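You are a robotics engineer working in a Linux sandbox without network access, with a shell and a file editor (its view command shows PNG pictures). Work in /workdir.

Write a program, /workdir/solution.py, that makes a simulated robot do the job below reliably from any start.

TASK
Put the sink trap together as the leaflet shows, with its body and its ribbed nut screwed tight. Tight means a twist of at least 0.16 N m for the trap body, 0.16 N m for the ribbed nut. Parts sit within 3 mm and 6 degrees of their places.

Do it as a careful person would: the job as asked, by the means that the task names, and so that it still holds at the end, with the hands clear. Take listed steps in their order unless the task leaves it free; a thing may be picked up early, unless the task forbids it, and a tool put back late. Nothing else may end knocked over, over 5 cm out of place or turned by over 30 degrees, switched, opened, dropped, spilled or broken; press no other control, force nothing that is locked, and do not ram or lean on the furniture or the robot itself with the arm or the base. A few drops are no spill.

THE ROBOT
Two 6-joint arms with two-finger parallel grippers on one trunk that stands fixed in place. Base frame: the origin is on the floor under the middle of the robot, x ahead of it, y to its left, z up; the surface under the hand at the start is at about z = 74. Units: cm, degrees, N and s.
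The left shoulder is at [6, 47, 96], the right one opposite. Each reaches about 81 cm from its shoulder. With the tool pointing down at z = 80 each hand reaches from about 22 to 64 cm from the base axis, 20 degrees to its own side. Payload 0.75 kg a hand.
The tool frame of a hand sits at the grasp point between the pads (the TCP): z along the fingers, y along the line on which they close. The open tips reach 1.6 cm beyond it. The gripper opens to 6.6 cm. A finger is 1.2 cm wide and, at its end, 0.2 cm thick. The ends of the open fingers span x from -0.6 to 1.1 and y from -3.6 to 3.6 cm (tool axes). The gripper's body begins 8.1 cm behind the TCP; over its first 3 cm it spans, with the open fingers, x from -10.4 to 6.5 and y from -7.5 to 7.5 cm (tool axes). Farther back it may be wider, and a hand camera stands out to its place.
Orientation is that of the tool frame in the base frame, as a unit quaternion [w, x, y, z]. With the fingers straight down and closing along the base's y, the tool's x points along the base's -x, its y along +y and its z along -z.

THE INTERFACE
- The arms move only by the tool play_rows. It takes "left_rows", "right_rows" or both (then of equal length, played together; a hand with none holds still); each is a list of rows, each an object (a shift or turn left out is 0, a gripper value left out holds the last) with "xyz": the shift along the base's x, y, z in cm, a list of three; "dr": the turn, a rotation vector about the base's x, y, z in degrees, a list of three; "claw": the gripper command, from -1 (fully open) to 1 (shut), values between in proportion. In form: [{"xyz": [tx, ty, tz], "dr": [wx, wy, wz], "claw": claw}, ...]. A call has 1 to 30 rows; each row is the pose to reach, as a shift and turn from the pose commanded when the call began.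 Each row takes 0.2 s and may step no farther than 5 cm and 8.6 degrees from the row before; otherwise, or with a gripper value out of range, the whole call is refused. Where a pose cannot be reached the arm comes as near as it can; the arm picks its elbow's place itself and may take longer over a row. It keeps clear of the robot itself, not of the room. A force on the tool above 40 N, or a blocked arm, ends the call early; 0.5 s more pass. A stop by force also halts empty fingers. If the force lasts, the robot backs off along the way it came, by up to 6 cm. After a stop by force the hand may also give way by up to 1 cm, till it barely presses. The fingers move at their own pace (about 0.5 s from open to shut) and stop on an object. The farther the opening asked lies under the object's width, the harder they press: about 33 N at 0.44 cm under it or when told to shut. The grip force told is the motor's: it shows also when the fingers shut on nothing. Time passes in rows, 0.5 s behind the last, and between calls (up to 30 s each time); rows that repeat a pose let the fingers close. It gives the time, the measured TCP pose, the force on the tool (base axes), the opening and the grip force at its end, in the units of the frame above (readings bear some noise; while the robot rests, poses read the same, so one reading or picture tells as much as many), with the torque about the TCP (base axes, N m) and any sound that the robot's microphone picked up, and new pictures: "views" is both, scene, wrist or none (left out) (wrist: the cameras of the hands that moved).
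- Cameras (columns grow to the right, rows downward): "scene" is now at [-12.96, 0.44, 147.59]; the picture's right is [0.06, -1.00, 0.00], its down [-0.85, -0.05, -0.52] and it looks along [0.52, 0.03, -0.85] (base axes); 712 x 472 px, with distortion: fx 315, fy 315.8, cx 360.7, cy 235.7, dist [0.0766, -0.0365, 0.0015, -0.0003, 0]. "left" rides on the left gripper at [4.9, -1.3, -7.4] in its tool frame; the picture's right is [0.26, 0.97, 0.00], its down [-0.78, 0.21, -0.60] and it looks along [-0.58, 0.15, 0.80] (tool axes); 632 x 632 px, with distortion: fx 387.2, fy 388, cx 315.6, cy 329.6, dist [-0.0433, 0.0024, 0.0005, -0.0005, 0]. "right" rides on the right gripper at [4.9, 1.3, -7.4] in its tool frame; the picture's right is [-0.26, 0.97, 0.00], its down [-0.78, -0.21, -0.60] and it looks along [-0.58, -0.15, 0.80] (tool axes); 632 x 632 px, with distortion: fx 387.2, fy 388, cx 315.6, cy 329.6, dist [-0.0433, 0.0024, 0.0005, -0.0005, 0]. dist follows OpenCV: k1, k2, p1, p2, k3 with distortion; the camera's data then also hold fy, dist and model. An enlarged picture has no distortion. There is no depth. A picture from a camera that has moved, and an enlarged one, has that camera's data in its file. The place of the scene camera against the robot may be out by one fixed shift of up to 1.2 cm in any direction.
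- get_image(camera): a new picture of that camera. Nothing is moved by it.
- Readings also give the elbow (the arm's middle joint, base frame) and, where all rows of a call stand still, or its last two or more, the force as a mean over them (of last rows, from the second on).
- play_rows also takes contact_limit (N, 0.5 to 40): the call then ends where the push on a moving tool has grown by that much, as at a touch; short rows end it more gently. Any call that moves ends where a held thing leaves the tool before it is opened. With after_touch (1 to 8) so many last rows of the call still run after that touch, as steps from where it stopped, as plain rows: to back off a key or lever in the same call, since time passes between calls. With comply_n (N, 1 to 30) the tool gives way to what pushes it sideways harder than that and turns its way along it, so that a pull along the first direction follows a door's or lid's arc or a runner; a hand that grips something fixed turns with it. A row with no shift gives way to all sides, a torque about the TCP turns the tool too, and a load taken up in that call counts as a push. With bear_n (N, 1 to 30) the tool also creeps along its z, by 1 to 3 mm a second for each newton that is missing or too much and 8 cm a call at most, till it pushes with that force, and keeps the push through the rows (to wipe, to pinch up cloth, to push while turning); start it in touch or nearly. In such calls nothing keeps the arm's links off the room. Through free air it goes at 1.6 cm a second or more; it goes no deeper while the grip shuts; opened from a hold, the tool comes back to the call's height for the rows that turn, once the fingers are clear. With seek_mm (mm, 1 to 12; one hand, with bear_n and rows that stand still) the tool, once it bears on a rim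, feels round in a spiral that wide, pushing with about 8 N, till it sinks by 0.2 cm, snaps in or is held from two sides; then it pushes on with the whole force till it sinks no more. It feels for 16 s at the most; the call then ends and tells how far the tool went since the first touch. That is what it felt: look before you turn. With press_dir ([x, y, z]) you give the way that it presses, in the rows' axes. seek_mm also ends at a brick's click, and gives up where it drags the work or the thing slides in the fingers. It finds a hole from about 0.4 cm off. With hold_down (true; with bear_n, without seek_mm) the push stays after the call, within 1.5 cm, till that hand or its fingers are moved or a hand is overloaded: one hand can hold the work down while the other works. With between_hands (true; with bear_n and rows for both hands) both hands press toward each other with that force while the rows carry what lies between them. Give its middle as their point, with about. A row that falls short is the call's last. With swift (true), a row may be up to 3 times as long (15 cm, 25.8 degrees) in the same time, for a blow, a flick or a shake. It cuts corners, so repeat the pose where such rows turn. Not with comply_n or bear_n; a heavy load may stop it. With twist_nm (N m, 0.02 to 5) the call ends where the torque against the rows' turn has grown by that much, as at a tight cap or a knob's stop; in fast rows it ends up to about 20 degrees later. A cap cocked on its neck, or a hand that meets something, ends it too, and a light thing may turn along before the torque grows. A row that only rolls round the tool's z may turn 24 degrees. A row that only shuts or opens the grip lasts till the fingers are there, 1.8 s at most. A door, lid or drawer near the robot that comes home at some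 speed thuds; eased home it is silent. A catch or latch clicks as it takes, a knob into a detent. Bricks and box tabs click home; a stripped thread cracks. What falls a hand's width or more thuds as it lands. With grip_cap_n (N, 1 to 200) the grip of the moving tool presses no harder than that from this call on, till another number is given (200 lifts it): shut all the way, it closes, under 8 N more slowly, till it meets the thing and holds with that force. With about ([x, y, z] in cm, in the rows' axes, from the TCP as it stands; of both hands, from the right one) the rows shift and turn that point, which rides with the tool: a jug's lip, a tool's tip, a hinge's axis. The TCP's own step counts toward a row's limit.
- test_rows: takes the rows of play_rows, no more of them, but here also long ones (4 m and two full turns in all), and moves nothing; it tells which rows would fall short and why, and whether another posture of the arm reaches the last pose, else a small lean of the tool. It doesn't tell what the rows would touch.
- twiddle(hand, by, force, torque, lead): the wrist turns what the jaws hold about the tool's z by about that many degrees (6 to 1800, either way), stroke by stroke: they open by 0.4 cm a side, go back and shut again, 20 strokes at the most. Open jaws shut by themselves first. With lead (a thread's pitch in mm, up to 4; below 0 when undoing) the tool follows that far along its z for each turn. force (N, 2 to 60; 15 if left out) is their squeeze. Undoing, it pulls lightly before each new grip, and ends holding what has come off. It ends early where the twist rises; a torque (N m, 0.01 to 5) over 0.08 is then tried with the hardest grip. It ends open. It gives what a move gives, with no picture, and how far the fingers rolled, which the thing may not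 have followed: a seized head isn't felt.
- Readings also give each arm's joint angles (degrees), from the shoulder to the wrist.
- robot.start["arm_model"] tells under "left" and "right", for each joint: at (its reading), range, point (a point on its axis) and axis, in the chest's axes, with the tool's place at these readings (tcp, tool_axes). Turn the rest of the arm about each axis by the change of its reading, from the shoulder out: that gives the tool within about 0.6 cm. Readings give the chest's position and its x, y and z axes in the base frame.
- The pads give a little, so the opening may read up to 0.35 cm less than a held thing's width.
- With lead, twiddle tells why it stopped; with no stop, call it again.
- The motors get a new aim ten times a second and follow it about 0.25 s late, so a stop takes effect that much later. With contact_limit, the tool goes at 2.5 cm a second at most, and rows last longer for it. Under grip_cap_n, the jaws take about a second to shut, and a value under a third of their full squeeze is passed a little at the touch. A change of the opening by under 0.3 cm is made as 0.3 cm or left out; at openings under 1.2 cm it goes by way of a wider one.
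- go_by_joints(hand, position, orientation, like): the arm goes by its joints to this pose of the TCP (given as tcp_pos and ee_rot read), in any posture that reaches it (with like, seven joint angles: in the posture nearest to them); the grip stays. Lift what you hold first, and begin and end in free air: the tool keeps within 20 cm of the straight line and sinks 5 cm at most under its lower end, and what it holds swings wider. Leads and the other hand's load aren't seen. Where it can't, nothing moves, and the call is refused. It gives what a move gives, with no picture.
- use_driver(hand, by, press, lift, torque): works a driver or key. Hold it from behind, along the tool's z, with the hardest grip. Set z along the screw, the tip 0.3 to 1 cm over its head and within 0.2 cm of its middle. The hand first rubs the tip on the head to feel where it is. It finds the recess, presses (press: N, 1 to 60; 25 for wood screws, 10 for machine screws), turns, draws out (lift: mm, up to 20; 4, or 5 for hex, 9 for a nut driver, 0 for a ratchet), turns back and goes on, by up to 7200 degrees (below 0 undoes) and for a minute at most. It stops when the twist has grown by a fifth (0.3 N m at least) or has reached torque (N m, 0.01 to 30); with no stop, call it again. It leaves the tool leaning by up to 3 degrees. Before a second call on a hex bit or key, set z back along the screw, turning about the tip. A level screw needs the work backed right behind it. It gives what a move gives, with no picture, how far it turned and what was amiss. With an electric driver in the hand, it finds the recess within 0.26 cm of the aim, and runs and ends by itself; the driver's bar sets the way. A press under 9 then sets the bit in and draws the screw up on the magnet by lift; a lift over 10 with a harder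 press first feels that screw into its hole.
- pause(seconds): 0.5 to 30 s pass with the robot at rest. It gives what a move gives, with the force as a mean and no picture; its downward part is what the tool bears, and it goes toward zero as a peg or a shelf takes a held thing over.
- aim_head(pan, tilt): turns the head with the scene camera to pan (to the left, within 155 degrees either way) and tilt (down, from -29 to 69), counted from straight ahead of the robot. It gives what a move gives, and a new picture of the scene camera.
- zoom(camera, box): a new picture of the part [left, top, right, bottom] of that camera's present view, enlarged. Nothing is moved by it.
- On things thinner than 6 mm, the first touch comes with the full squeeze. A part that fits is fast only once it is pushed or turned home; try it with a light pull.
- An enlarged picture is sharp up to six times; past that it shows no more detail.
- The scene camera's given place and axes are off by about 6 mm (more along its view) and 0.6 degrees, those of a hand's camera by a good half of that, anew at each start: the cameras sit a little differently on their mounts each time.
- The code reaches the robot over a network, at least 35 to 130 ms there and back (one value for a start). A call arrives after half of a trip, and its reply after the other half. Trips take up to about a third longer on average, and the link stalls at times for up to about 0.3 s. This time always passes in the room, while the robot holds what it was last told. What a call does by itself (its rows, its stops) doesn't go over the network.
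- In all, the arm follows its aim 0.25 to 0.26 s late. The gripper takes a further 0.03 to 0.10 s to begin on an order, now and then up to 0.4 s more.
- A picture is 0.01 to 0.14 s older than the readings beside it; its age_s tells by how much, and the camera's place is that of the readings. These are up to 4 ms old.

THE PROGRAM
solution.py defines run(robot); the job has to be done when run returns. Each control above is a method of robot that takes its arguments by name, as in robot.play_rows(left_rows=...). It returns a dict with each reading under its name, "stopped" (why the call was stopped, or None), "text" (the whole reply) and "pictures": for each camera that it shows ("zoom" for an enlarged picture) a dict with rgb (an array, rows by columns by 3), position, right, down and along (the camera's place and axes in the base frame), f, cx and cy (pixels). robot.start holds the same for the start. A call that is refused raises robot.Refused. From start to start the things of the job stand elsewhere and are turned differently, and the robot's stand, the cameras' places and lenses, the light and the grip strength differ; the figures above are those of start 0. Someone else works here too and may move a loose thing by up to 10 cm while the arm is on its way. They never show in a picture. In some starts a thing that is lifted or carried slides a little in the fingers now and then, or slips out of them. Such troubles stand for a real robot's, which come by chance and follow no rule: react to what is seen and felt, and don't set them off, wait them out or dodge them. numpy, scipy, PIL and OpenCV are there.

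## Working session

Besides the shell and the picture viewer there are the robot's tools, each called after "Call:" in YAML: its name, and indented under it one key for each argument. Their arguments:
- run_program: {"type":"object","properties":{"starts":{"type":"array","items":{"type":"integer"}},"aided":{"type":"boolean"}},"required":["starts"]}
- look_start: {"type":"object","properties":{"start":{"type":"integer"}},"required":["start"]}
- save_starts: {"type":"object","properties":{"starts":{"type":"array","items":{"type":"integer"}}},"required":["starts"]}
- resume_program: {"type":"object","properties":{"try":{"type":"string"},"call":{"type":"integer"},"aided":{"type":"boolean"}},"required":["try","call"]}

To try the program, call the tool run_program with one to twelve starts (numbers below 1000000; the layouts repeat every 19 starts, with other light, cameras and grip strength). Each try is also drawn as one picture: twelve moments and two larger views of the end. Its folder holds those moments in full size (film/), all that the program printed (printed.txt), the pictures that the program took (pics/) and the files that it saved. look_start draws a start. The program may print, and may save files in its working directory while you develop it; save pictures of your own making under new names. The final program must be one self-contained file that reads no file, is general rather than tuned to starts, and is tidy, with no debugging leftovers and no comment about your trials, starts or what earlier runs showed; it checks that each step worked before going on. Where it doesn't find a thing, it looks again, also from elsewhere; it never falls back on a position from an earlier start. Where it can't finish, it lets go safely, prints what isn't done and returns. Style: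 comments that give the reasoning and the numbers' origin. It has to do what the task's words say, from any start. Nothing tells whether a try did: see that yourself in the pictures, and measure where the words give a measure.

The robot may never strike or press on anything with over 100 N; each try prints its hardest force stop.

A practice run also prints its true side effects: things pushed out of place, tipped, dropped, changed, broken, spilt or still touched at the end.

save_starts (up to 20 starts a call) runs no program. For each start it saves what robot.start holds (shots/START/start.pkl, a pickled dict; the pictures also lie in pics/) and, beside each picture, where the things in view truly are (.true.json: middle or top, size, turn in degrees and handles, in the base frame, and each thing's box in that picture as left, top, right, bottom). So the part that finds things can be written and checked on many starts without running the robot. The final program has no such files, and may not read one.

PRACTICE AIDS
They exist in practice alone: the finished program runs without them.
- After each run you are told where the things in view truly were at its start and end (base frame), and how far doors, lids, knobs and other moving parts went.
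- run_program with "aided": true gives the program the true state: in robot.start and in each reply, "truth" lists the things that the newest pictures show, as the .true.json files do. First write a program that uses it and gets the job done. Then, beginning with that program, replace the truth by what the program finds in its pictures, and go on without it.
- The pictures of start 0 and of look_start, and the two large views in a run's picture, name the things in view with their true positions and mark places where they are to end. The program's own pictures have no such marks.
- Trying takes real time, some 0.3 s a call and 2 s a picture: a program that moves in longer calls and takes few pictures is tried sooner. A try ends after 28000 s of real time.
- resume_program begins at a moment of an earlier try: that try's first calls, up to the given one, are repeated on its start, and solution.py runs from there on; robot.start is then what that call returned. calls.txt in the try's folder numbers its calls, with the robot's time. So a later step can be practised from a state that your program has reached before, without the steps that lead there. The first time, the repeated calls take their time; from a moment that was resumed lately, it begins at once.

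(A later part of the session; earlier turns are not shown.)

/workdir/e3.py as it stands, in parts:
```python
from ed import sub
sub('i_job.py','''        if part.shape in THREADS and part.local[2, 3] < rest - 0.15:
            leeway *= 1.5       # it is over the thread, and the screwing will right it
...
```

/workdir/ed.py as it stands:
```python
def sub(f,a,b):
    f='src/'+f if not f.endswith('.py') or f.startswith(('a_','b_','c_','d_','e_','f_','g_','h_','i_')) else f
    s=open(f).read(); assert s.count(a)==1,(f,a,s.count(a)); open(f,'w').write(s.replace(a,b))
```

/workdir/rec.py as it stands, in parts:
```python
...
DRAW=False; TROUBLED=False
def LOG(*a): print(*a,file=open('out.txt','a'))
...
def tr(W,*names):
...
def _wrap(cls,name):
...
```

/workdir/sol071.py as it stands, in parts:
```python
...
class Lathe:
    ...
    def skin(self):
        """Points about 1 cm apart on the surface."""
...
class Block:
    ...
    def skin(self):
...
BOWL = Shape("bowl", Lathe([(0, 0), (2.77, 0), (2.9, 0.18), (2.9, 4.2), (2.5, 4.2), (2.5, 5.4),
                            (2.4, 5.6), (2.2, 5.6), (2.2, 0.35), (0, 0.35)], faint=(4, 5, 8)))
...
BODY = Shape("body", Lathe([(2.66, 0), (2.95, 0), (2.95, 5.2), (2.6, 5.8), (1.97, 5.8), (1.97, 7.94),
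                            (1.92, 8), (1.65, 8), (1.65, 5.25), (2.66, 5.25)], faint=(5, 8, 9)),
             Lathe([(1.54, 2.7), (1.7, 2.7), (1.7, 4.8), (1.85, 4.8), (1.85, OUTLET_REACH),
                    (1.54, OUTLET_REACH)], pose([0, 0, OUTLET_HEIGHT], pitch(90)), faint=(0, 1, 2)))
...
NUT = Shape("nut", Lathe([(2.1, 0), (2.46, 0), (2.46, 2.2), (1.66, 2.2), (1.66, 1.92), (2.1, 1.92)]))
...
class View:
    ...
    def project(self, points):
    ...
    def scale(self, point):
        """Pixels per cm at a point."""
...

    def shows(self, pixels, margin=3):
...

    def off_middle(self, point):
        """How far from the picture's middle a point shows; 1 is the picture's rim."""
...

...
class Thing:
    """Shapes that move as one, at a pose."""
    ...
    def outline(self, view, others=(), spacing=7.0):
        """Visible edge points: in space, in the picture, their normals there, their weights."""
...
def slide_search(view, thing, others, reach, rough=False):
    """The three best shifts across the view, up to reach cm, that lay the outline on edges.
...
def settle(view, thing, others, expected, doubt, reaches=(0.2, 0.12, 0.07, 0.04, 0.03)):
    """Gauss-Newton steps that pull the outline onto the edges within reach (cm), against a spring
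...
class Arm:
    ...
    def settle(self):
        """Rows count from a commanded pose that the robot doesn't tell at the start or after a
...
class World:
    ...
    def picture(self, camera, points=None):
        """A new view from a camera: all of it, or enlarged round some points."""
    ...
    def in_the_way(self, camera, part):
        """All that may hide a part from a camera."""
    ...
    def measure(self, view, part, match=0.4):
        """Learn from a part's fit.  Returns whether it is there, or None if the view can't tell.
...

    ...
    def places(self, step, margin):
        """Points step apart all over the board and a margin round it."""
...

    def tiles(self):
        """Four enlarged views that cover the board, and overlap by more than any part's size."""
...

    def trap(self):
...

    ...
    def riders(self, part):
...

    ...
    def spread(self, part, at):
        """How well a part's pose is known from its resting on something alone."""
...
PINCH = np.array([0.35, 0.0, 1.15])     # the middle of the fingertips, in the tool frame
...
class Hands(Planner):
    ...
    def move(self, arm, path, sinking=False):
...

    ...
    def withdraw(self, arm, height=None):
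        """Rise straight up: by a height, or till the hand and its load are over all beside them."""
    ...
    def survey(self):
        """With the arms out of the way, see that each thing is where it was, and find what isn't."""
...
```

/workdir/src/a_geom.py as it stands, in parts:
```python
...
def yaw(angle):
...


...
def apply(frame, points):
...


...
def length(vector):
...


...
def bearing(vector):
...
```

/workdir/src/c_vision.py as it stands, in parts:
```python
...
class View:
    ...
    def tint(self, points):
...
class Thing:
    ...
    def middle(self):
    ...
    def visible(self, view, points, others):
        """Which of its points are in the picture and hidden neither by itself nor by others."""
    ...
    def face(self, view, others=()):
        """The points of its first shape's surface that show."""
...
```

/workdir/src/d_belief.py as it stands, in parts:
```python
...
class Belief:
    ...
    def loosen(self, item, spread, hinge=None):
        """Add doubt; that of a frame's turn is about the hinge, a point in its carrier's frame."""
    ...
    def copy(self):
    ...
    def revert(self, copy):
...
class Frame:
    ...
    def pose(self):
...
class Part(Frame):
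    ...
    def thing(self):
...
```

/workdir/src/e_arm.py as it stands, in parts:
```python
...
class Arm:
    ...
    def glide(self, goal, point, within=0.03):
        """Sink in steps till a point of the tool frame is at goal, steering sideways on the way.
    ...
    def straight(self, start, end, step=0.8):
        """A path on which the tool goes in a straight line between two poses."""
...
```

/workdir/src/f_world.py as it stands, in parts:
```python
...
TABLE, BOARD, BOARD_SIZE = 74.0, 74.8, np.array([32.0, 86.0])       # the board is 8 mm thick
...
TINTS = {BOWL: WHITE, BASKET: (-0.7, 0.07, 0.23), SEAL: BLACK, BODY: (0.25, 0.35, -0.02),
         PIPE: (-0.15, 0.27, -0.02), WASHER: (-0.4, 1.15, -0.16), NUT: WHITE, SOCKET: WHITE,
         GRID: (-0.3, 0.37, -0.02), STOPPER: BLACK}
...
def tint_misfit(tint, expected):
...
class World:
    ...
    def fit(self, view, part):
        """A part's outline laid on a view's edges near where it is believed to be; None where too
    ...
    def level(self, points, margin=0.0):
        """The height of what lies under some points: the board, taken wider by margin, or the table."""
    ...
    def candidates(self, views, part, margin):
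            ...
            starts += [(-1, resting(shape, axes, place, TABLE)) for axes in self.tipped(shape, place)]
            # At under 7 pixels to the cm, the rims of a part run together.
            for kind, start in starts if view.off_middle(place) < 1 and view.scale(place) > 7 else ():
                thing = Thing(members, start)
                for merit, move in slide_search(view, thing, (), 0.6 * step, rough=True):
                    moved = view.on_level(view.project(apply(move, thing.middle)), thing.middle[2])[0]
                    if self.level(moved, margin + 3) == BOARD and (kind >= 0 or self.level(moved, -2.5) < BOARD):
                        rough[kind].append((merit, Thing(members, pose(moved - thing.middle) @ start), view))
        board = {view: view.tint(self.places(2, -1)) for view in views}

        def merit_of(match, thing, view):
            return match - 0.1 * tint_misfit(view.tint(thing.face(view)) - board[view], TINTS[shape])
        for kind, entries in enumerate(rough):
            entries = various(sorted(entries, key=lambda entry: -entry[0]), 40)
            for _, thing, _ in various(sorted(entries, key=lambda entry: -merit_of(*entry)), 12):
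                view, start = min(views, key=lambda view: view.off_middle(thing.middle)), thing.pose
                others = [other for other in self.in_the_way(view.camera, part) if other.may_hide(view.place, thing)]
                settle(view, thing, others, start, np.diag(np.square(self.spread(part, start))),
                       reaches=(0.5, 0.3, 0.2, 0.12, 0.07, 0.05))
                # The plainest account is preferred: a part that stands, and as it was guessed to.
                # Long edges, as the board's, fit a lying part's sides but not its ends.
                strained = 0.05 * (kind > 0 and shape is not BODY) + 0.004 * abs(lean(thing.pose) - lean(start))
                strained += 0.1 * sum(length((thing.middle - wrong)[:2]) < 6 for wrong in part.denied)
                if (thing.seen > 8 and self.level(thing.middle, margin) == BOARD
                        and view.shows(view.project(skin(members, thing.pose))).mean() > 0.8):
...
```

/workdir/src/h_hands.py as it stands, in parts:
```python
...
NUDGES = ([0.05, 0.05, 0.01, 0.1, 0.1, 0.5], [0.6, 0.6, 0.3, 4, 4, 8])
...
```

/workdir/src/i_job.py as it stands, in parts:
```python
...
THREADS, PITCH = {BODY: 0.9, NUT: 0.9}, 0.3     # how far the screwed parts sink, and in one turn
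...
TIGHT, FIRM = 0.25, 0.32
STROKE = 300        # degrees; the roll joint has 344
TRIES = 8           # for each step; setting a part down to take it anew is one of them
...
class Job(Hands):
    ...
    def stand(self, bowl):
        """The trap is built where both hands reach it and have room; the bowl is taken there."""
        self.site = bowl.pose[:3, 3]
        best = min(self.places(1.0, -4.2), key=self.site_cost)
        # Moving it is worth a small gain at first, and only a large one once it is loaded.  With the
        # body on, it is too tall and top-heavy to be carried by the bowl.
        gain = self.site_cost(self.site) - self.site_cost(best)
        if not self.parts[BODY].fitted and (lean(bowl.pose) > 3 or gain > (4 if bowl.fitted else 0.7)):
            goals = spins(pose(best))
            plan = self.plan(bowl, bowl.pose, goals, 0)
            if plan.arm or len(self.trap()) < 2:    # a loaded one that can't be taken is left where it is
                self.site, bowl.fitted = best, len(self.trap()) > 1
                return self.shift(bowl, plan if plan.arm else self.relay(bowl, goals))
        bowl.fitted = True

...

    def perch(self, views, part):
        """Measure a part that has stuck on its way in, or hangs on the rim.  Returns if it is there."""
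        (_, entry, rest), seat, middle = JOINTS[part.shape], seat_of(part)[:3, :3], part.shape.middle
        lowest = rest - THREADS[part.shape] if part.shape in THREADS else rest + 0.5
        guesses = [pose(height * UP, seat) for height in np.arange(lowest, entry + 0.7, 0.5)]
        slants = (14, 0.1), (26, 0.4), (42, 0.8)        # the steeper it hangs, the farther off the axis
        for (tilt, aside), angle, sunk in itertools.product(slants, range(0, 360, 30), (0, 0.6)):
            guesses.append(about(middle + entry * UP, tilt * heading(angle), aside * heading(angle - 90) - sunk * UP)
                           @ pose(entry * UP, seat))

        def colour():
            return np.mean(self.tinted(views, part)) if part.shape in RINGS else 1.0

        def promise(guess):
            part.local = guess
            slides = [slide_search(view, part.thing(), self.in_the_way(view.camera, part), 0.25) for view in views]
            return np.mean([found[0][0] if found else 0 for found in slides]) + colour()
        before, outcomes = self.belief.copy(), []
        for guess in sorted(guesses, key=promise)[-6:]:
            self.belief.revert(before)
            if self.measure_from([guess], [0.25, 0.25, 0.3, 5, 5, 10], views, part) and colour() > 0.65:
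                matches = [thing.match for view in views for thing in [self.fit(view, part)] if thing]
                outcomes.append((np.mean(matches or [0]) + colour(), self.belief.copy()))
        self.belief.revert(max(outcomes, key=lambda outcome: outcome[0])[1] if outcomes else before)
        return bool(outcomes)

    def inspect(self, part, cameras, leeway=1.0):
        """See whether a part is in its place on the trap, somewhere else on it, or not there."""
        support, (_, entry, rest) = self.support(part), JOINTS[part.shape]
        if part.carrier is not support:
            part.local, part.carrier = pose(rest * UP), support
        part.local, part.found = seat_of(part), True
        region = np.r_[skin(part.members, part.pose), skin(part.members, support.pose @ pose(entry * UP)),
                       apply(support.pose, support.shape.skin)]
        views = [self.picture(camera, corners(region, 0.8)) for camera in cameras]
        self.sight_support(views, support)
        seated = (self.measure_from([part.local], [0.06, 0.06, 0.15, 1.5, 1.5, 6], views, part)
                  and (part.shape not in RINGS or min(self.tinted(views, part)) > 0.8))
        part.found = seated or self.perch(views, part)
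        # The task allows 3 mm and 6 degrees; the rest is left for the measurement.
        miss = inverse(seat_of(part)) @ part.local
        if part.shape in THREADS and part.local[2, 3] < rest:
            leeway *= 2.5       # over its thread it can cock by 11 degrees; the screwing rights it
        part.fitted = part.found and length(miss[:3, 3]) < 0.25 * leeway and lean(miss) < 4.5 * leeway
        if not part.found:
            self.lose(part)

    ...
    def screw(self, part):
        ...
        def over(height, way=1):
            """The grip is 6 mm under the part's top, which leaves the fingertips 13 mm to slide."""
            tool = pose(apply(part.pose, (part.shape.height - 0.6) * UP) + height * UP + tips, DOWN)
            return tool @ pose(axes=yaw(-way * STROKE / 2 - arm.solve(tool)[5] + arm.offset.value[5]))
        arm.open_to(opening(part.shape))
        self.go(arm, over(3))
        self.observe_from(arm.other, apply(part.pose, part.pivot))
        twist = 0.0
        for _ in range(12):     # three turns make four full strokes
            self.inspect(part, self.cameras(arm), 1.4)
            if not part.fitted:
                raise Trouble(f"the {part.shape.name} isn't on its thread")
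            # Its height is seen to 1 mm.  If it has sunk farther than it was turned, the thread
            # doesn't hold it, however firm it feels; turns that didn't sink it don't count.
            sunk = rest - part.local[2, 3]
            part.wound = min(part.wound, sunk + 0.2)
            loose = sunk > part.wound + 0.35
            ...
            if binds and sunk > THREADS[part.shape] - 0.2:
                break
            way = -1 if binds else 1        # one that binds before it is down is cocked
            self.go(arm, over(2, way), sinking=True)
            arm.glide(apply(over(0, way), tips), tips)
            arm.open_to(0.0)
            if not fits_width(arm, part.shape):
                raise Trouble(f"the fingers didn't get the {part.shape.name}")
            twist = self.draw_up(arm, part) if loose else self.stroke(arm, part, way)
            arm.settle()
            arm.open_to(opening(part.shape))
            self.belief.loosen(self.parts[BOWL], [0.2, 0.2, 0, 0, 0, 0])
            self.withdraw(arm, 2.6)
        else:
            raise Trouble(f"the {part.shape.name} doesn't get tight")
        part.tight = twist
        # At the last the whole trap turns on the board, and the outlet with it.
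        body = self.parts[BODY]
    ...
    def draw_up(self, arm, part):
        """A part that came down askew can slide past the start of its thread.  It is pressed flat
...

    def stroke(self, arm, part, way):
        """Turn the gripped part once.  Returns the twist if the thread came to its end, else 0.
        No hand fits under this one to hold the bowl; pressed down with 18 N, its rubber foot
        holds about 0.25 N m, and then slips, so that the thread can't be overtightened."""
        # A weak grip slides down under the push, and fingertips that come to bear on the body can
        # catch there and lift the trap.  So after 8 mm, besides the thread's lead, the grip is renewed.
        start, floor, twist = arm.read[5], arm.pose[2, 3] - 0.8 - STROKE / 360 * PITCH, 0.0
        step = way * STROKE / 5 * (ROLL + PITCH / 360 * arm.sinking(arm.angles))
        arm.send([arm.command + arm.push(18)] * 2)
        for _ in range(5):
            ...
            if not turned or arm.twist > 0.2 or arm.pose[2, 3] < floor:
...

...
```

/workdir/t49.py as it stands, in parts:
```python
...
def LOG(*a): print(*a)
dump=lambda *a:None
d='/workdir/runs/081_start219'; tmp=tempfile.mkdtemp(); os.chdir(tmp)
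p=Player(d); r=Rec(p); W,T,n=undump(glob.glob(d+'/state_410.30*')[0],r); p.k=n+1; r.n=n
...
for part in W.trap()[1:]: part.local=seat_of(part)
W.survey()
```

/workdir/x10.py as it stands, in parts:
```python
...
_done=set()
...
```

```bash
cd /workdir; sed -i 's/^dump=lambda \*a:None/dump=lambda *a:None; LAST=NUT/' t49.py; python3 t49.py
```

```text
     m 250 scene bowl - 0.18/18 [0. 0. 0.] rot 0.0 lean 0.6 [40.6   2.92 74.8 ]
     m 250 scene pipe + 0.56/29 [ 0. -0. -0.] rot 0.0 lean 0.1 [53.51  3.31 74.8 ]
     m 250 scene washer + 0.71/28 [-0. -0.  0.] rot 0.0 lean 1.3 [ 34.7  -18.45  75.54]
     m 250 scene nut + 0.77/47 [-0.  0.  0.] rot 0.0 lean 0.1 [33.97 -5.13 74.8 ]
     m 250 scene socket + 0.70/66 [-0.  0.  0.] rot 0.0 lean 0.1 [ 35.76 -41.23  74.81]
     m 250 scene grid + 0.77/50 [ 0. -0. -0.] rot 0.3 lean 0.1 [ 34.95 -29.82  74.79]
     m 250 scene stopper + 0.73/35 [-0.  0. -0.] rot 0.0 lean 0.0 [ 49.46 -10.73  74.79]
cand 0.19 match 0.39 least 0.31 seen 56 [55.66 -3.2  75.38] lean 39.5 yaw -1
[('bowl', array([0., 0., 0.])), ('basket', array([-0.  ,  0.  ,  0.35])), ('seal', array([0. , 0. , 4.2])), ('body', array([0.  , 0.  , 4.99]))]
  search 250 **bowl
```

```bash
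cd /workdir; cat >> t49.py <<'E'
bowl=W.parts[BOWL]
p.k=n+4; views=W.tiles()
members=W.riders(bowl)
for part in W.trap(): part.found=False
place=np.array([41.8,2.9,74.8]); view=min(views,key=lambda v:v.off_middle(place)); print(view.off_middle(place),view.scale(place))
for ang in (-30,-15,0,15,30):
    th=Thing(members,pose(place,yaw(ang)@W.parts[BODY].local[:3,:3].T)); 
    print(ang,[(round(m,2),mv[:3,3]) for m,mv in slide_search(view,th,(),2.0,rough=True)][:3])
    start=th.pose
    settle(view,th,W.in_the_way(view.camera,bowl),start,np.diag(np.square(W.spread(bowl,start))),reaches=(0.5,0.3,0.2,0.12,0.07,0.05))
    print('   ',th.match,th.least_match,th.seen,th.pose[:3,3],view.shows(view.project(skin(members,th.pose))).mean())
    if ang==0:
        im=cv2.cvtColor(view.rgb,cv2.COLOR_RGB2BGR)
        for u,v in th.outline(view,())[1]: cv2.circle(im,(int(u*8),int(v*8)),5,(0,0,255),-1,16,3)
        cv2.imwrite('/workdir/v/m.png',cv2.resize(im[:300,300:600],None,fx=3,fy=3))
for sp in NUDGES:
    for part in W.trap(): part.found=True
    b=W.belief.copy(); W.belief.loosen(bowl,[sp[0],sp[0],0,0,0,0]); print(sp,W.measure(view,bowl)); W.belief.revert(b)
E
python3 t49.py | tail -16; grep -n "def sight" -A16 src/h_hands.py
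```

```text
  search 250 **bowl
0.2175049252293475 12.463140586310235
-30 [(0.4, array([0.26, 0.44, 0.02])), (0.16, array([-3.13,  0.39, -0.22])), (-0.04, array([ 0.49, -2.64,  0.07]))]
    0.5179563442095482 0.4579005388043301 116.7768258787291 [41.96  3.27 74.8 ] 1.0
-15 [(0.4, array([0.26, 0.44, 0.02])), (0.16, array([-3.13,  0.39, -0.22])), (0.0, array([3.39, 0.72, 0.32]))]
    0.5397927513180995 0.4821353465179257 115.21949157334859 [41.96  3.27 74.8 ] 1.0
0 [(0.44, array([0.26, 0.44, 0.02])), (0.19, array([-3.13,  0.39, -0.22])), (0.02, array([3.39, 0.72, 0.32]))]
    0.5931083330605086 0.5491300748037222 114.5313277190502 [41.96  3.27 74.8 ] 1.0
15 [(0.38, array([0.26, 0.44, 0.02])), (0.18, array([-3.13,  0.39, -0.22])), (0.1, array([-3.39, -0.93, -0.24]))]
    0.5933917812657782 0.5501905519201877 114.53034885736051 [41.96  3.26 74.8 ] 1.0
30 [(0.38, array([0.26, 0.44, 0.02])), (0.15, array([-3.13,  0.39, -0.22])), (0.1, array([-3.39, -0.93, -0.24]))]
    0.5163348957390721 0.4622330514425405 116.45715440034415 [41.96  3.27 74.8 ] 1.0
     m 254 scene bowl - 0.19/17 [0. 0. 0.] rot 0.0 lean 0.6 [40.6   2.92 74.8 ]
[0.05, 0.05, 0.01, 0.1, 0.1, 0.5] False
     m 254 scene bowl + 0.81/9 [1.7  0.34 0.  ] rot 0.1 lean 0.5 [42.3   3.26 74.8 ]
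[0.6, 0.6, 0.3, 4, 4, 8] True
78:    def sight(self, views, part, spreads, hinge=None):
79-        """Measure a part, granting it ever more freedom till it is seen."""
80-        for spread in spreads:
81-            self.belief.loosen(part, spread, hinge)
82-            if any([self.measure(view, part) for view in views]):
83-                return True
84-        return False
85-
86-    def look_round(self, view):
87-        """Measure all that stands well inside a view, the nearest first.  Returns who wasn't there.
88-        While the arm's errors are large a wrong first fit would spoil all the others, so it is
89-        taken back unless most of them bear it out."""
90-        middles = {part: apply(part.pose, part.pivot) for part in self.parts.values()
91-                   if part.found and not part.carrier}
92-        parts = sorted((part for part in middles if view.off_middle(middles[part]) < 0.9),
93-                       key=lambda part: length(middles[part] - view.place))
94-        before = self.belief.copy()
```

View /workdir/v/m.png

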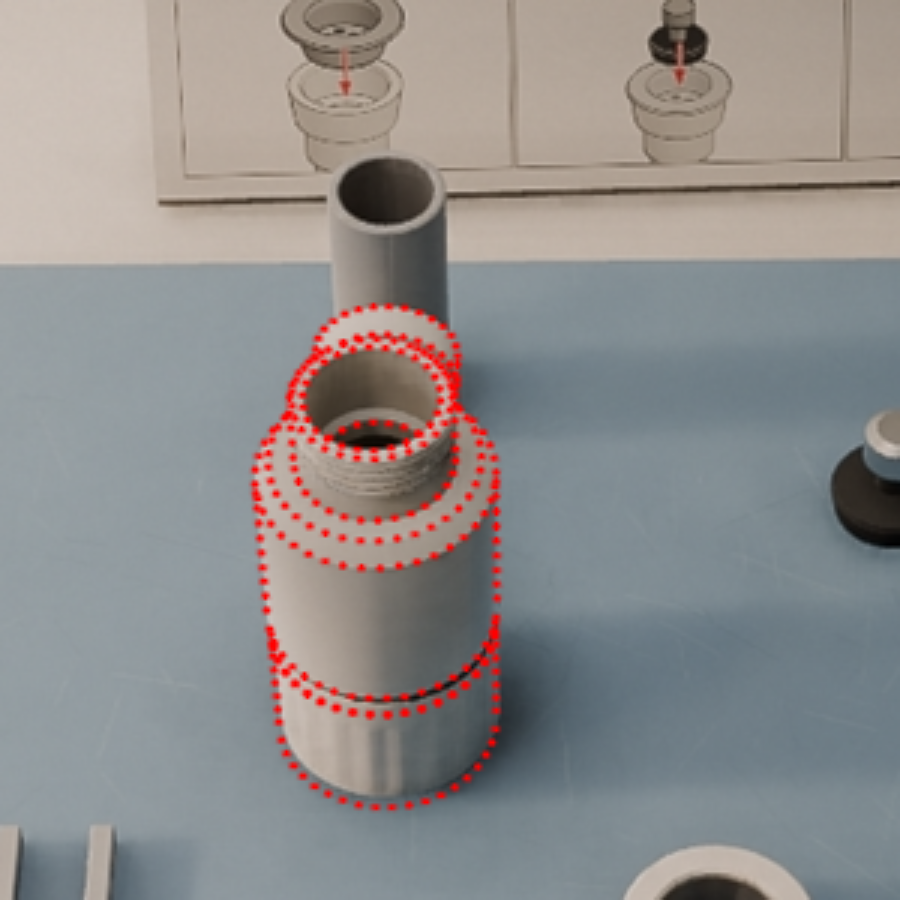

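```bash
cd /workdir; grep -n "def slide_search" -A36 src/c_vision.py; grep -n "def blank" -A14 src/c_vision.py; python3 - <<'E'
s=open('t49.py').read().split("bowl=W.parts[BOWL]")[0]
s=s.replace("W.survey()","""
_ss=slide_search; N=[0,0]
def slide_search(view,thing,*a,**k):
    r=_ss(view,thing,*a,**k); N[0]+=1; N[1]+=len(r)
    if abs(thing.pose[0,3]-42)<8 and abs(thing.pose[1,3]-3)<8 and abs(bearing(thing.pose[:3,0]))<16: print('ss',thing.pose[:3,3],[(round(m,2),apply(mv,thing.middle)) for m,mv in r])
    return r
_se=settle
def settle(view,thing,*a,**k):
    p0=thing.pose[:3,3].copy(); _se(view,thing,*a,**k)
    if len(thing.members)>1: print('settle',p0,thing.pose[:3,3],'%.2f %.0f'%(thing.match,thing.seen))
W.survey(); print(N)""")
open('t50.py','w').write(s)
E
python3 t50.py | tail -40
```

```text
202:def slide_search(view, thing, others, reach, rough=False):
203-    """The three best shifts across the view, up to reach cm, that lay the outline on edges.
204-    Pixels of 0.7 mm resolve the thinnest rims; those of 1.7 mm forgive a rough guess."""
205-    scale = view.scale(thing.middle)
206-    shrink = int(max(1, round(scale * (0.17 if rough else 0.07))))
207-    _, pixels, normals, weights = thing.outline(view, others, spacing=4.0 * shrink)
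208-    if len(pixels) < 8:
209-        return []
210-    span = min(int(np.ceil(reach * scale / shrink)), MARGIN - 1)
211-    layers = view.layers(shrink, sharp=rough)
212-    bins = np.round(np.arctan2(normals[:, 1], normals[:, 0]) / (np.pi / 12)).astype(int) % 12
213-    total = np.zeros((2 * span + 1, 2 * span + 1), np.float32)
214-    for (u, v), k, weight in zip(np.round(pixels / shrink).astype(int) + MARGIN - span, bins, weights):
215-        total += np.float32(weight) * layers[k][v:v + 2 * span + 1, u:u + 2 * span + 1]
216-    # Print, as on the leaflet, gives some edge to any outline anywhere; that much doesn't count.
217-    total = (total - rough * total.mean()) / weights.sum()
218-    peaks = np.argwhere(total >= cv2.dilate(total, np.ones((5, 5))))
219-    peaks = peaks[np.argsort(-total[tuple(peaks.T)])[:3]]
220-    middle = view.project(thing.middle)[0]
221-    distance = length(thing.middle - view.place)
222-    result = []
223-    for row, column in peaks:
224-        ray = unit(view.rays(middle + np.array([column - span, row - span]) * shrink)[0])
225-        # The view is turned, not shifted, onto the edges: that keeps the outline's shape.
226-        result.append((float(total[row, column]),
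227-                       about(view.place, swing((thing.middle - view.place) / distance, ray))))
228-    return result
229-
230-
231-def outline_slope(view, middle, points, pixels, normals):
232-    """By how many pixels each point of an outline moves outward with a shift and a turn."""
233-    slope = np.stack([((view.project(points + 0.01 * axis) - pixels) * normals).sum(1)
234-                      for axis in np.eye(3)], 1) / 0.01
235-    return np.c_[slope, np.radians(np.cross(points - middle, slope))]
236-
237-
238-def settle(view, thing, others, expected, doubt, reaches=(0.2, 0.12, 0.07, 0.04, 0.03)):
86:    def blank(self, clouds):
87-        """Wipe out what shows within the hull of each cloud of points, and 2 pixels round it."""
88-        mask = np.ones((self.height, self.width), np.uint8)
89-        for cloud in clouds:
90-            ahead = cloud[(cloud - self.place) @ self.pose[:3, 2] > 1]
91-            if len(ahead) > 2:
92-                cv2.fillConvexPoly(mask, cv2.convexHull(self.project(ahead).round().astype(np.int32)), 0)
93-        self._open, self._layers = cv2.erode(mask, np.ones((5, 5), np.uint8)), {}
94-
95-    def tints(self, points):
96-        """The colours at some points as brightness, red less blue and green, in logarithms, so
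97-        that the light and the camera's cast cancel in the difference of two tints."""
98-        pixels = self.project(points)
99-        columns, rows = np.round(pixels[self.shows(pixels)]).astype(int).T
100-        red, green, blue = colour = np.log(self.rgb[rows, columns] + 10.0).T
     m 250 scene pipe + 0.56/29 [ 0. -0. -0.] rot 0.0 lean 0.1 [53.51  3.31 74.8 ]
     m 250 scene washer + 0.71/28 [-0. -0.  0.] rot 0.0 lean 1.3 [ 34.7  -18.45  75.54]
     m 250 scene nut + 0.77/47 [-0.  0.  0.] rot 0.0 lean 0.1 [33.97 -5.13 74.8 ]
     m 250 scene socket + 0.70/66 [-0.  0.  0.] rot 0.0 lean 0.1 [ 35.76 -41.23  74.81]
     m 250 scene grid + 0.77/50 [ 0. -0. -0.] rot 0.3 lean 0.1 [ 34.95 -29.82  74.79]
     m 250 scene stopper + 0.73/35 [-0.  0. -0.] rot 0.0 lean 0.0 [ 49.46 -10.73  74.79]
ss [37.5   3.43 74.8 ] [(0.4, array([40.56,  3.12, 79.84])), (0.27, array([38.62,  2.82, 78.37])), (0.23, array([39.59,  2.97, 79.1 ]))]
ss [37.5   3.43 74.8 ] [(0.4, array([40.56,  3.12, 79.84])), (0.26, array([38.62,  2.82, 78.37])), (0.24, array([38.63,  2.21, 78.36]))]
ss [37.5   3.43 74.8 ] [(0.4, array([40.56,  3.12, 79.84])), (0.27, array([38.62,  2.82, 78.37])), (0.16, array([38.27,  1.45, 78.08]))]
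ss [49.5   3.43 74.8 ] [(0.42, array([44.77,  3.45, 73.73])), (0.28, array([42.92,  3.29, 72.34])), (0.22, array([42.93,  2.14, 72.31]))]
ss [49.5   3.43 74.8 ] [(0.4, array([44.77,  3.45, 73.73])), (0.28, array([42.92,  3.29, 72.34])), (0.22, array([42.93,  2.14, 72.31]))]
ss [49.5   3.43 74.8 ] [(0.41, array([44.77,  3.45, 73.73])), (0.28, array([42.92,  3.29, 72.34])), (0.22, array([42.93,  2.47, 72.32]))]
settle [ 61.81 -27.44  74.8 ] [ 62.26 -26.92  74.69] 0.25 77
settle [ 61.81 -27.08  74.8 ] [ 61.92 -26.68  74.96] 0.29 75
settle [ 61.24 -22.43  74.8 ] [ 62.2  -22.92  74.89] 0.32 67
settle [ 63.07 -23.06  74.8 ] [ 65.9  -23.87  74.64] 0.50 59
settle [ 63.33 -23.1   74.8 ] [ 66.24 -23.79  74.7 ] 0.57 52
settle [ 61.8  -27.62  74.8 ] [ 61.92 -27.36  75.04] 0.27 76
settle [ 61.45 -17.1   74.8 ] [ 62.22 -17.36  74.83] 0.24 57
settle [ 61.45 -17.1   74.8 ] [ 62.23 -17.36  74.82] 0.25 53
settle [ 61.45 -17.1   74.8 ] [ 62.23 -17.36  74.82] 0.25 53
settle [ 61.74 -12.84  74.8 ] [ 62.25 -13.1   74.58] 0.32 56
settle [ 61.74 -12.84  74.8 ] [ 62.25 -13.1   74.58] 0.32 56
settle [ 61.74 -12.84  74.8 ] [ 62.25 -13.1   74.58] 0.32 56
settle [ 60.98 -22.87  74.76] [ 61.03 -22.75  74.81] 0.29 54
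settle [58.72 -6.83 74.76] [57.15 -7.1  75.02] 0.31 58
settle [58.66 -3.31 74.76] [57.44 -3.4  74.91] 0.29 57
settle [ 59.16 -16.94  74.76] [ 56.58 -16.35  75.24] 0.34 59
settle [63.56  8.   74.76] [63.38  8.   74.77] 0.22 50
settle [58.49 -3.12 74.76] [55.66 -3.2  75.38] 0.39 56
settle [ 59.23 -27.29  74.76] [ 59.87 -27.2   74.61] 0.24 61
settle [63.62  6.94 74.76] [63.17  6.93 74.82] 0.28 46
settle [ 59.22 -16.17  74.76] [ 57.29 -16.13  75.48] 0.32 57
settle [58.4   7.75 74.76] [57.42  7.43 74.81] 0.32 49
settle [ 60.77 -27.75  74.76] [ 61.88 -27.77  74.62] 0.21 53
settle [ 24.13 -37.53  74.75] [ 24.17 -37.02  74.78] 0.06 112
cand 0.19 match 0.39 least 0.31 seen 56 [55.66 -3.2  75.38] lean 39.5 yaw -1
[('bowl', array([0., 0., 0.])), ('basket', array([-0.  ,  0.  ,  0.35])), ('seal', array([0. , 0. , 4.2])), ('body', array([0.  , 0.  , 4.99]))]
  search 250 **bowl
[799, 2385]
```

```bash
cd /workdir; python3 - <<'E'
s=open('t49.py').read().split("bowl=W.parts[BOWL]")[0]
s=s.replace("W.survey()","""
_v=various
def various(entries,count):
    r=_v(entries,count)
    if entries and len(entries[0][1].members)>1: print(count,len(entries),[('%.2f'%e[0],tuple(e[1].middle[:2].round(0).astype(int).tolist())) for e in r])
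    for e in r:
        if count==40 and len(e[1].members)>1 and (length(e[1].middle[:2]-[42.3,3.3])<3 or e is r[0]):
            v=e[2]; print('tint',e[1].middle,v.tint(e[1].face(v))-v.tint(W.places(2,-1)),len(e[1].face(v)))
    return r
W.survey()""")
open('t50.py','w').write(s)
E
python3 t50.py | tail -22; grep -n "def face" -A14 src/c_vision.py
```

```text
     m 250 scene bowl - 0.18/18 [0. 0. 0.] rot 0.0 lean 0.6 [40.6   2.92 74.8 ]
     m 250 scene pipe + 0.56/29 [ 0. -0. -0.] rot 0.0 lean 0.1 [53.51  3.31 74.8 ]
     m 250 scene washer + 0.71/28 [-0. -0.  0.] rot 0.0 lean 1.3 [ 34.7  -18.45  75.54]
     m 250 scene nut + 0.77/47 [-0.  0.  0.] rot 0.0 lean 0.1 [33.97 -5.13 74.8 ]
     m 250 scene socket + 0.70/66 [-0.  0.  0.] rot 0.0 lean 0.1 [ 35.76 -41.23  74.81]
     m 250 scene grid + 0.77/50 [ 0. -0. -0.] rot 0.3 lean 0.1 [ 34.95 -29.82  74.79]
     m 250 scene stopper + 0.73/35 [-0.  0. -0.] rot 0.0 lean 0.0 [ 49.46 -10.73  74.79]
40 1838 [('0.42', (42, 3)), ('0.41', (42, 3)), ('0.41', (42, 3)), ('0.37', (62, -27)), ('0.36', (61, -22)), ('0.35', (62, -27)), ('0.35', (63, -23)), ('0.35', (63, -23)), ('0.33', (62, -28)), ('0.32', (61, -17)), ('0.32', (61, -3)), ('0.32', (61, -3)), ('0.32', (61, -3)), ('0.32', (60, 8)), ('0.32', (61, -17)), ('0.32', (61, -17)), ('0.32', (62, -13)), ('0.32', (62, -13)), ('0.32', (62, -13)), ('0.31', (64, 8)), ('0.30', (61, -7)), ('0.30', (60, 8)), ('0.29', (64, -24)), ('0.29', (62, -7)), ('0.28', (64, 8)), ('0.28', (60, 8)), ('0.28', (61, -9)), ('0.28', (64, 8)), ('0.28', (39, 3)), ('0.26', (63, 3)), ('0.26', (64, -3)), ('0.26', (50, 3)), ('0.26', (50, 3)), ('0.23', (64, 3)), ('0.22', (61, 0)), ('0.22', (64, 3)), ('0.22', (39, 2)), ('0.22', (39, 2)), ('0.20', (61, 0)), ('0.18', (35, 2))]
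tint [41.8   3.27 77.6 ] [-0.25  0.    0.  ] 56
tint [41.8   3.27 77.6 ] [-0.22  0.    0.  ] 56
tint [42.29  3.22 77.6 ] [-0.31  0.08 -0.  ] 61
12 40 [('0.37', (62, -27)), ('0.35', (62, -27)), ('0.36', (61, -22)), ('0.35', (63, -23)), ('0.35', (63, -23)), ('0.33', (62, -28)), ('0.32', (61, -17)), ('0.32', (61, -17)), ('0.32', (61, -17)), ('0.32', (62, -13)), ('0.32', (62, -13)), ('0.32', (62, -13))]
40 30 [('0.36', (62, -23)), ('0.32', (59, -7)), ('0.32', (59, -3)), ('0.31', (64, 8)), ('0.31', (64, 7)), ('0.30', (60, -17)), ('0.30', (59, -3)), ('0.29', (60, -27)), ('0.29', (60, -16)), ('0.28', (59, 8)), ('0.24', (62, -28)), ('0.12', (28, 9)), ('0.12', (53, -45)), ('0.12', (52, -45)), ('0.12', (28, 9)), ('0.11', (51, -45)), ('0.11', (23, -39)), ('0.10', (23, -38)), ('0.10', (28, 10)), ('0.09', (25, -37)), ('0.09', (23, -46)), ('0.08', (57, 35)), ('0.08', (34, -50)), ('0.08', (28, -21)), ('0.08', (57, 34)), ('0.08', (53, 39)), ('0.07', (24, 32)), ('0.07', (28, -12)), ('0.07', (28, -13))]
tint [ 61.76 -22.87  77.46] [ 0.26  0.4  -0.02] 61
12 29 [('0.36', (62, -23)), ('0.32', (59, -7)), ('0.32', (59, -3)), ('0.30', (60, -17)), ('0.31', (64, 8)), ('0.30', (59, -3)), ('0.29', (60, -27)), ('0.31', (64, 7)), ('0.29', (60, -16)), ('0.28', (59, 8)), ('0.24', (62, -28)), ('0.10', (23, -38))]
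cand 0.19 match 0.39 least 0.31 seen 56 [55.66 -3.2  75.38] lean 39.5 yaw -1
[('bowl', array([0., 0., 0.])), ('basket', array([-0.  ,  0.  ,  0.35])), ('seal', array([0. , 0. , 4.2])), ('body', array([0.  , 0.  , 4.99]))]
  search 250 **bowl
158:    def face(self, view, others=()):
159-        """The points of its first shape's surface that show."""
160-        points = apply(self.pose, self.shape.skin)
161-        return points[self.visible(view, points, others)]
162-
163-    def outline(self, view, others=(), spacing=7.0):
164-        """Visible edge points: in space, in the picture, their normals there, their weights."""
165-        step = max(spacing / view.scale(self.middle), 0.08)
166-        found = []
167-        for solid, at in self.solids():
168-            points, tangents, weights = solid.edges(apply(inverse(at), view.place), step)
169-            found.append((apply(at, points), tangents @ at[:3, :3].T, weights))
170-        points, tangents, weights = (np.concatenate(column) for column in zip(*found))
171-        keep = self.visible(view, points, others)
172-        points, tangents, weights = points[keep], tangents[keep], weights[keep]
```

```bash
cd /workdir; cp -r src src_bak_081; python3 - <<'E'
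from ed import sub
sub('f_world.py','''        board = {view: view.tint(self.places(2, -1)) for view in views}

        def merit_of(match, thing, view):
            return match - 0.1 * tint_misfit(view.tint(thing.face(view)) - board[view], TINTS[shape])
''','''        board = {view: view.tint(self.places(2, -1)) for view in views}
        # Under the body, the bowl shows only its shaded side, so then the body gives the colour.
        painted, at = max(members, key=lambda member: member[0] is BODY)

        def merit_of(match, thing, view):
            points = apply(thing.pose @ at, painted.skin)
            tint = view.tint(points[thing.visible(view, points, ())]) - board[view]
            return match - 0.1 * tint_misfit(tint, TINTS[painted])
''')
sub('i_job.py','''                matches = [thing.match for view in views for thing in [self.fit(view, part)] if thing]
                outcomes.append((np.mean(matches or [0]) + colour(), self.belief.copy()))
''','''                outcomes.append((np.mean(self.matches(views, part)) + colour(), self.belief.copy()))
''')
sub('i_job.py','''    def perch(self, views, part):''','''    def matches(self, views, part):
        """The share of a part's outline that lies on edges, for each view that can tell."""
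        return [thing.match for view in views for thing in [self.fit(view, part)] if thing] or [0.0]

    def perch(self, views, part):''')
sub('i_job.py','''        part.found = seated or self.perch(views, part)
''','''        # From the side that it leans to, a cocked part may pass for upright, so both cameras must agree.
        plain = seated and (part.shape not in THREADS or min(self.matches(views, part)) > 0.4)
        part.found = plain or self.perch(views, part) or seated
''')
sub('i_job.py','''            twist = self.draw_up(arm, part) if loose else self.stroke(arm, part, way)
''','''            if loose:
                twist = self.draw_up(arm, part)
            elif part.wound > PITCH and self.level(self.parts[BOWL].pose[:3, 3], -BRINK) < BOARD:
                twist = self.set_back(arm)
            else:
                twist = self.stroke(arm, part, way)
''')
sub('i_job.py','''    def stroke(self, arm, part, way):''','''    def set_back(self, arm):
        """A stroke may rock the trap some 6 mm across the board.  Before it comes to the edge it is
        lifted by the gripped part, which a full turn of thread holds, and set back.  Returns no twist."""
        bowl, low = self.parts[BOWL], apply(arm.pose, PINCH)
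        step = np.r_[np.clip(self.site[:2], self.board[0] + INSET, self.board[1] - INSET) - bowl.pose[:2, 3], 0]
        step *= min(1.0, 2.5 / length(step))        # the room for the hand is known only near here
        self.withdraw(arm, 1.3)
        self.move(arm, arm.straight(arm.pose, pose(step) @ arm.pose))
        arm.glide(low + step, PINCH, within=0.1)
        bowl.local = pose((apply(arm.pose, PINCH) - low) * [1, 1, 0]) @ bowl.local
        return 0.0

    def stroke(self, arm, part, way):''')
sub('i_job.py','''STROKE = 300 ''','''INSET, BRINK = 4.2, 3.0     # the trap's axis from the board's edge: when it is built, and at the least
STROKE = 300 ''')
sub('i_job.py','self.places(1.0, -4.2)','self.places(1.0, -INSET)')
sub('i_job.py','for _ in range(12):     # three turns make four full strokes','for _ in range(14):     # three turns make four full strokes')
E
python3 t49.py 2>&1 | grep -E "cand|search"; grep -n "^BOWL" -A6 src/b_shapes.py; grep -n "def visible" -A10 src/c_vision.py; grep -n "def straight" -A10 src/e_arm.py; cat build.py; grep -n "^== " runs/081_start215/out.txt;  grep -n "board" runs/081_start215/out.txt
```

```text
cand 0.48 match 0.59 least 0.55 seen 115 [41.96  3.27 74.8 ] lean 0.0 yaw -11
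cand 0.48 match 0.59 least 0.55 seen 115 [41.96  3.26 74.8 ] lean 0.0 yaw -11
cand 0.21 match 0.39 least 0.31 seen 56 [55.66 -3.2  75.38] lean 39.5 yaw -1
cand -0.08 match 0.02 least 0.00 seen 129 [ 53.16 -47.1   74.67] lean 7.5 yaw -1
  search 250 bowl[41.96  3.27] l0
145:BOWL = Shape("bowl", Lathe([(0, 0), (2.77, 0), (2.9, 0.18), (2.9, 4.2), (2.5, 4.2), (2.5, 5.4),
146-                            (2.4, 5.6), (2.2, 5.6), (2.2, 0.35), (0, 0.35)], faint=(4, 5, 8)))
147-BASKET = Shape("basket", Lathe([(0, 0), (1.88, 0), (2.1, 4.3), (1.9, 4.3), (1.7, 0.25), (0.5, 0.25),
148-                                (0.5, 6.7), (0.36, 6.8), (0, 6.8)], faint=(4, 5)))
149-SEAL = Shape("seal", Lathe([(2.63, 0), (2.84, 0), (2.9, 0.07), (2.9, 0.32), (2.84, 0.4), (2.63, 0.4),
150-                            (2.56, 0.32), (2.56, 0.07)], faint=range(8)))
151-BODY = Shape("body", Lathe([(2.66, 0), (2.95, 0), (2.95, 5.2), (2.6, 5.8), (1.97, 5.8), (1.97, 7.94),
150:    def visible(self, view, points, others):
151-        """Which of its points are in the picture and hidden neither by itself nor by others."""
152-        keep = view.shows(view.project(points)) & ((points - view.place) @ view.pose[:3, 2] > 1)
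153-        for solid, at in [solid for thing in (self, *others) for solid in thing.solids()]:
154-            back = inverse(at)
155-            keep[keep] = ~solid.hides(apply(back, view.place), apply(back, points[keep]))
156-        return keep
157-
158-    def face(self, view, others=()):
159-        """The points of its first shape's surface that show."""
160-        points = apply(self.pose, self.shape.skin)
247:    def straight(self, start, end, step=0.8):
248-        """A path on which the tool goes in a straight line between two poses."""
249-        shift, vector = end[:3, 3] - start[:3, 3], turn_of(end[:3, :3] @ start[:3, :3].T)
250-        count = int(max(length(shift) / step, length(vector) / 4)) + 1
251-        return [self.solve(about(start[:3, 3], vector * i / count, shift * i / count) @ start)
252-                for i in range(1, count + 1)]
253-
254-    def open_to(self, width):
255-        self.play([{"claw": float(np.clip(1 - 2 * width / WIDEST, -1, 1))}] * 3)
import sys,glob
# python3 build.py [devfile]  -> solution.py
src=''.join(open(f).read() for f in sorted(glob.glob('/workdir/src/*.py')))
for f in sys.argv[1:]: src+='\n\n'+open(f).read()
open('/workdir/solution.py','w').write(src)
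compile(src,'solution.py','exec'); print(len(src.split('\n')),'lines')
1:== stand the bowl  t 2.3 n 2 (call 2)
38:== stand the bowl  t 81.6 n 33 (call 33)
58:== stand the bowl  t 131.7 n 67 (call 67)
69:== fit the basket  t 143.2 n 74 (call 74)
104:== fit the seal  t 214.8 n 119 (call 119)
150:== fit the body  t 300.0 n 177 (call 177)
195:== screw the body tight  t 383.7 n 221 (call 221)
260:== fit the pipe  t 674.9 n 375 (call 375)
292:== fit the washer  t 749.3 n 420 (call 420)
308:== fit the washer (again)  t 792.2 n 446 (call 446)
357:== stand the bowl  t 884.3 n 496 (call 496)
363:== fit the nut  t 897.3 n 503 (call 503)
394:== screw the nut tight  t 964.5 n 548 (call 548)
36:  board [43.   1.5] boar[43.0, 1.5] t0 z74.0? [ 0.03  0.12 -0.21 -0.67 -0.39  1.39] [-1.4  -0.7   1.09  3.06 -0.32  1.3 ]
```

```bash
cd /workdir; python3 - <<'E'
from ed import sub
sub('i_job.py','elif part.wound > PITCH and self.level(','elif min(sunk, part.wound) > PITCH and self.level(')
E
cat > x13.py <<'E'
# dev only: no injection; set_back logged, and provoked at the nut
_done.update(THREADS)
@_wrap(Job,'screw')
def _(old,self,part):
    global LAST,BRINK
    LAST=BODY if self.site[0]>38 else NUT
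    if part.shape is NUT: BRINK=3.6
    old(self,part)
@_wrap(Job,'set_back')
def _(old,self,arm):
    global BRINK
    self.picture(self.scene); a=tr(self,'bowl'); t=old(self,arm); self.picture(self.scene); BRINK=3.0
    LOG('  DRAW set back',self.robot.n,a,'->',tr(self,'bowl'),self.parts[BOWL].pose[:3,3]); return t
E
python3 build.py rec.py x10.py x13.py
```

```text
2482 lines
```

Call:
resume_program:
  try: "081_start215"
  call: 221
  aided: true

```text
start 215: the program ran to its end; ended at 1214 s after 481 calls; force stops 0; side effects: none; picture: runs/082_start215/film.png
truly, at the start (base frame, cm): dirt basket middle [38.4, 33.5, 78.2], turned 126.0 degrees; trap seal middle [34.5, 16.5, 75.8], turned -90.0 degrees; inlet pipe middle [56.0, 38.6, 79.0], turned -144.0 degrees; pipe washer middle [34.5, -13.5, 75.9], turned -90.0 degrees; waste socket middle [50.5, -36.9, 76.8], turned -131.0 degrees; waste grid middle [51.5, -22.0, 75.7], turned 137.0 degrees; waste stopper middle [47.1, -5.8, 76.4], turned 10.0 degrees; trap body middle [48.4, 21.4, 77.4], turned -71.0 degrees; ribbed nut middle [38.2, -2.2, 75.9], turned -168.0 degrees; trap bowl middle [47.0, 1.5, 77.6], turned -90.0 degrees; prep board middle [43.0, 1.5, 74.8], turned -90.0 degrees; leaflet middle [72.3, 9.1, 87.3], turned -93.0 degrees
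truly, at the end (base frame, cm): dirt basket middle [30.0, 6.7, 78.6], turned 129.0 degrees; trap seal middle [30.0, 6.6, 79.2], turned 134.0 degrees; inlet pipe middle [30.0, 6.7, 89.5], turned 168.0 degrees; waste socket middle [50.5, -36.9, 76.8], turned -131.0 degrees; waste grid middle [51.5, -22.0, 75.7], turned 137.0 degrees; waste stopper middle [47.1, -5.8, 76.4], turned 10.0 degrees; trap body middle [31.4, 6.4, 83.4], turned -12.0 degrees; ribbed nut middle [30.0, 6.7, 87.3], turned 178.0 degrees; trap bowl middle [30.0, 6.7, 77.6], turned 168.0 degrees; prep board middle [43.0, 1.5, 74.8], turned -90.0 degrees; leaflet middle [72.3, 9.1, 87.3], turned -93.0 degrees
lift test: z 74.8 4.6 6.8 yaw 144 165 -170 -> z 76.3 4.6 6.8 yaw 144 165 -170
undoing twists [0.09 0.05 0.02 0.12 0.16 0.15 0.16 0.23 0.29 0.21 0.11 0.09 0.09 0.11] z 74.8 4.6 6.8 yaw 168 -180 -170
  DRAW 252 88.07/17 88.06/-0 89.23/-1 89.22/0 88.85/4 88.82/7 88.80/10 88.78/12 88.76/13
  DRAW set back 367 bowl[29.6, 7.2] t0 z74.8 -> bowl[31.2, 5.5] t1 z74.8 [31.23  5.45 74.78]
  DRAW set back 598 bowl[30.3, 6.2] t0 z74.8 -> bowl[31.3, 5.4] t1 z74.8 [31.24  5.41 74.75]
```

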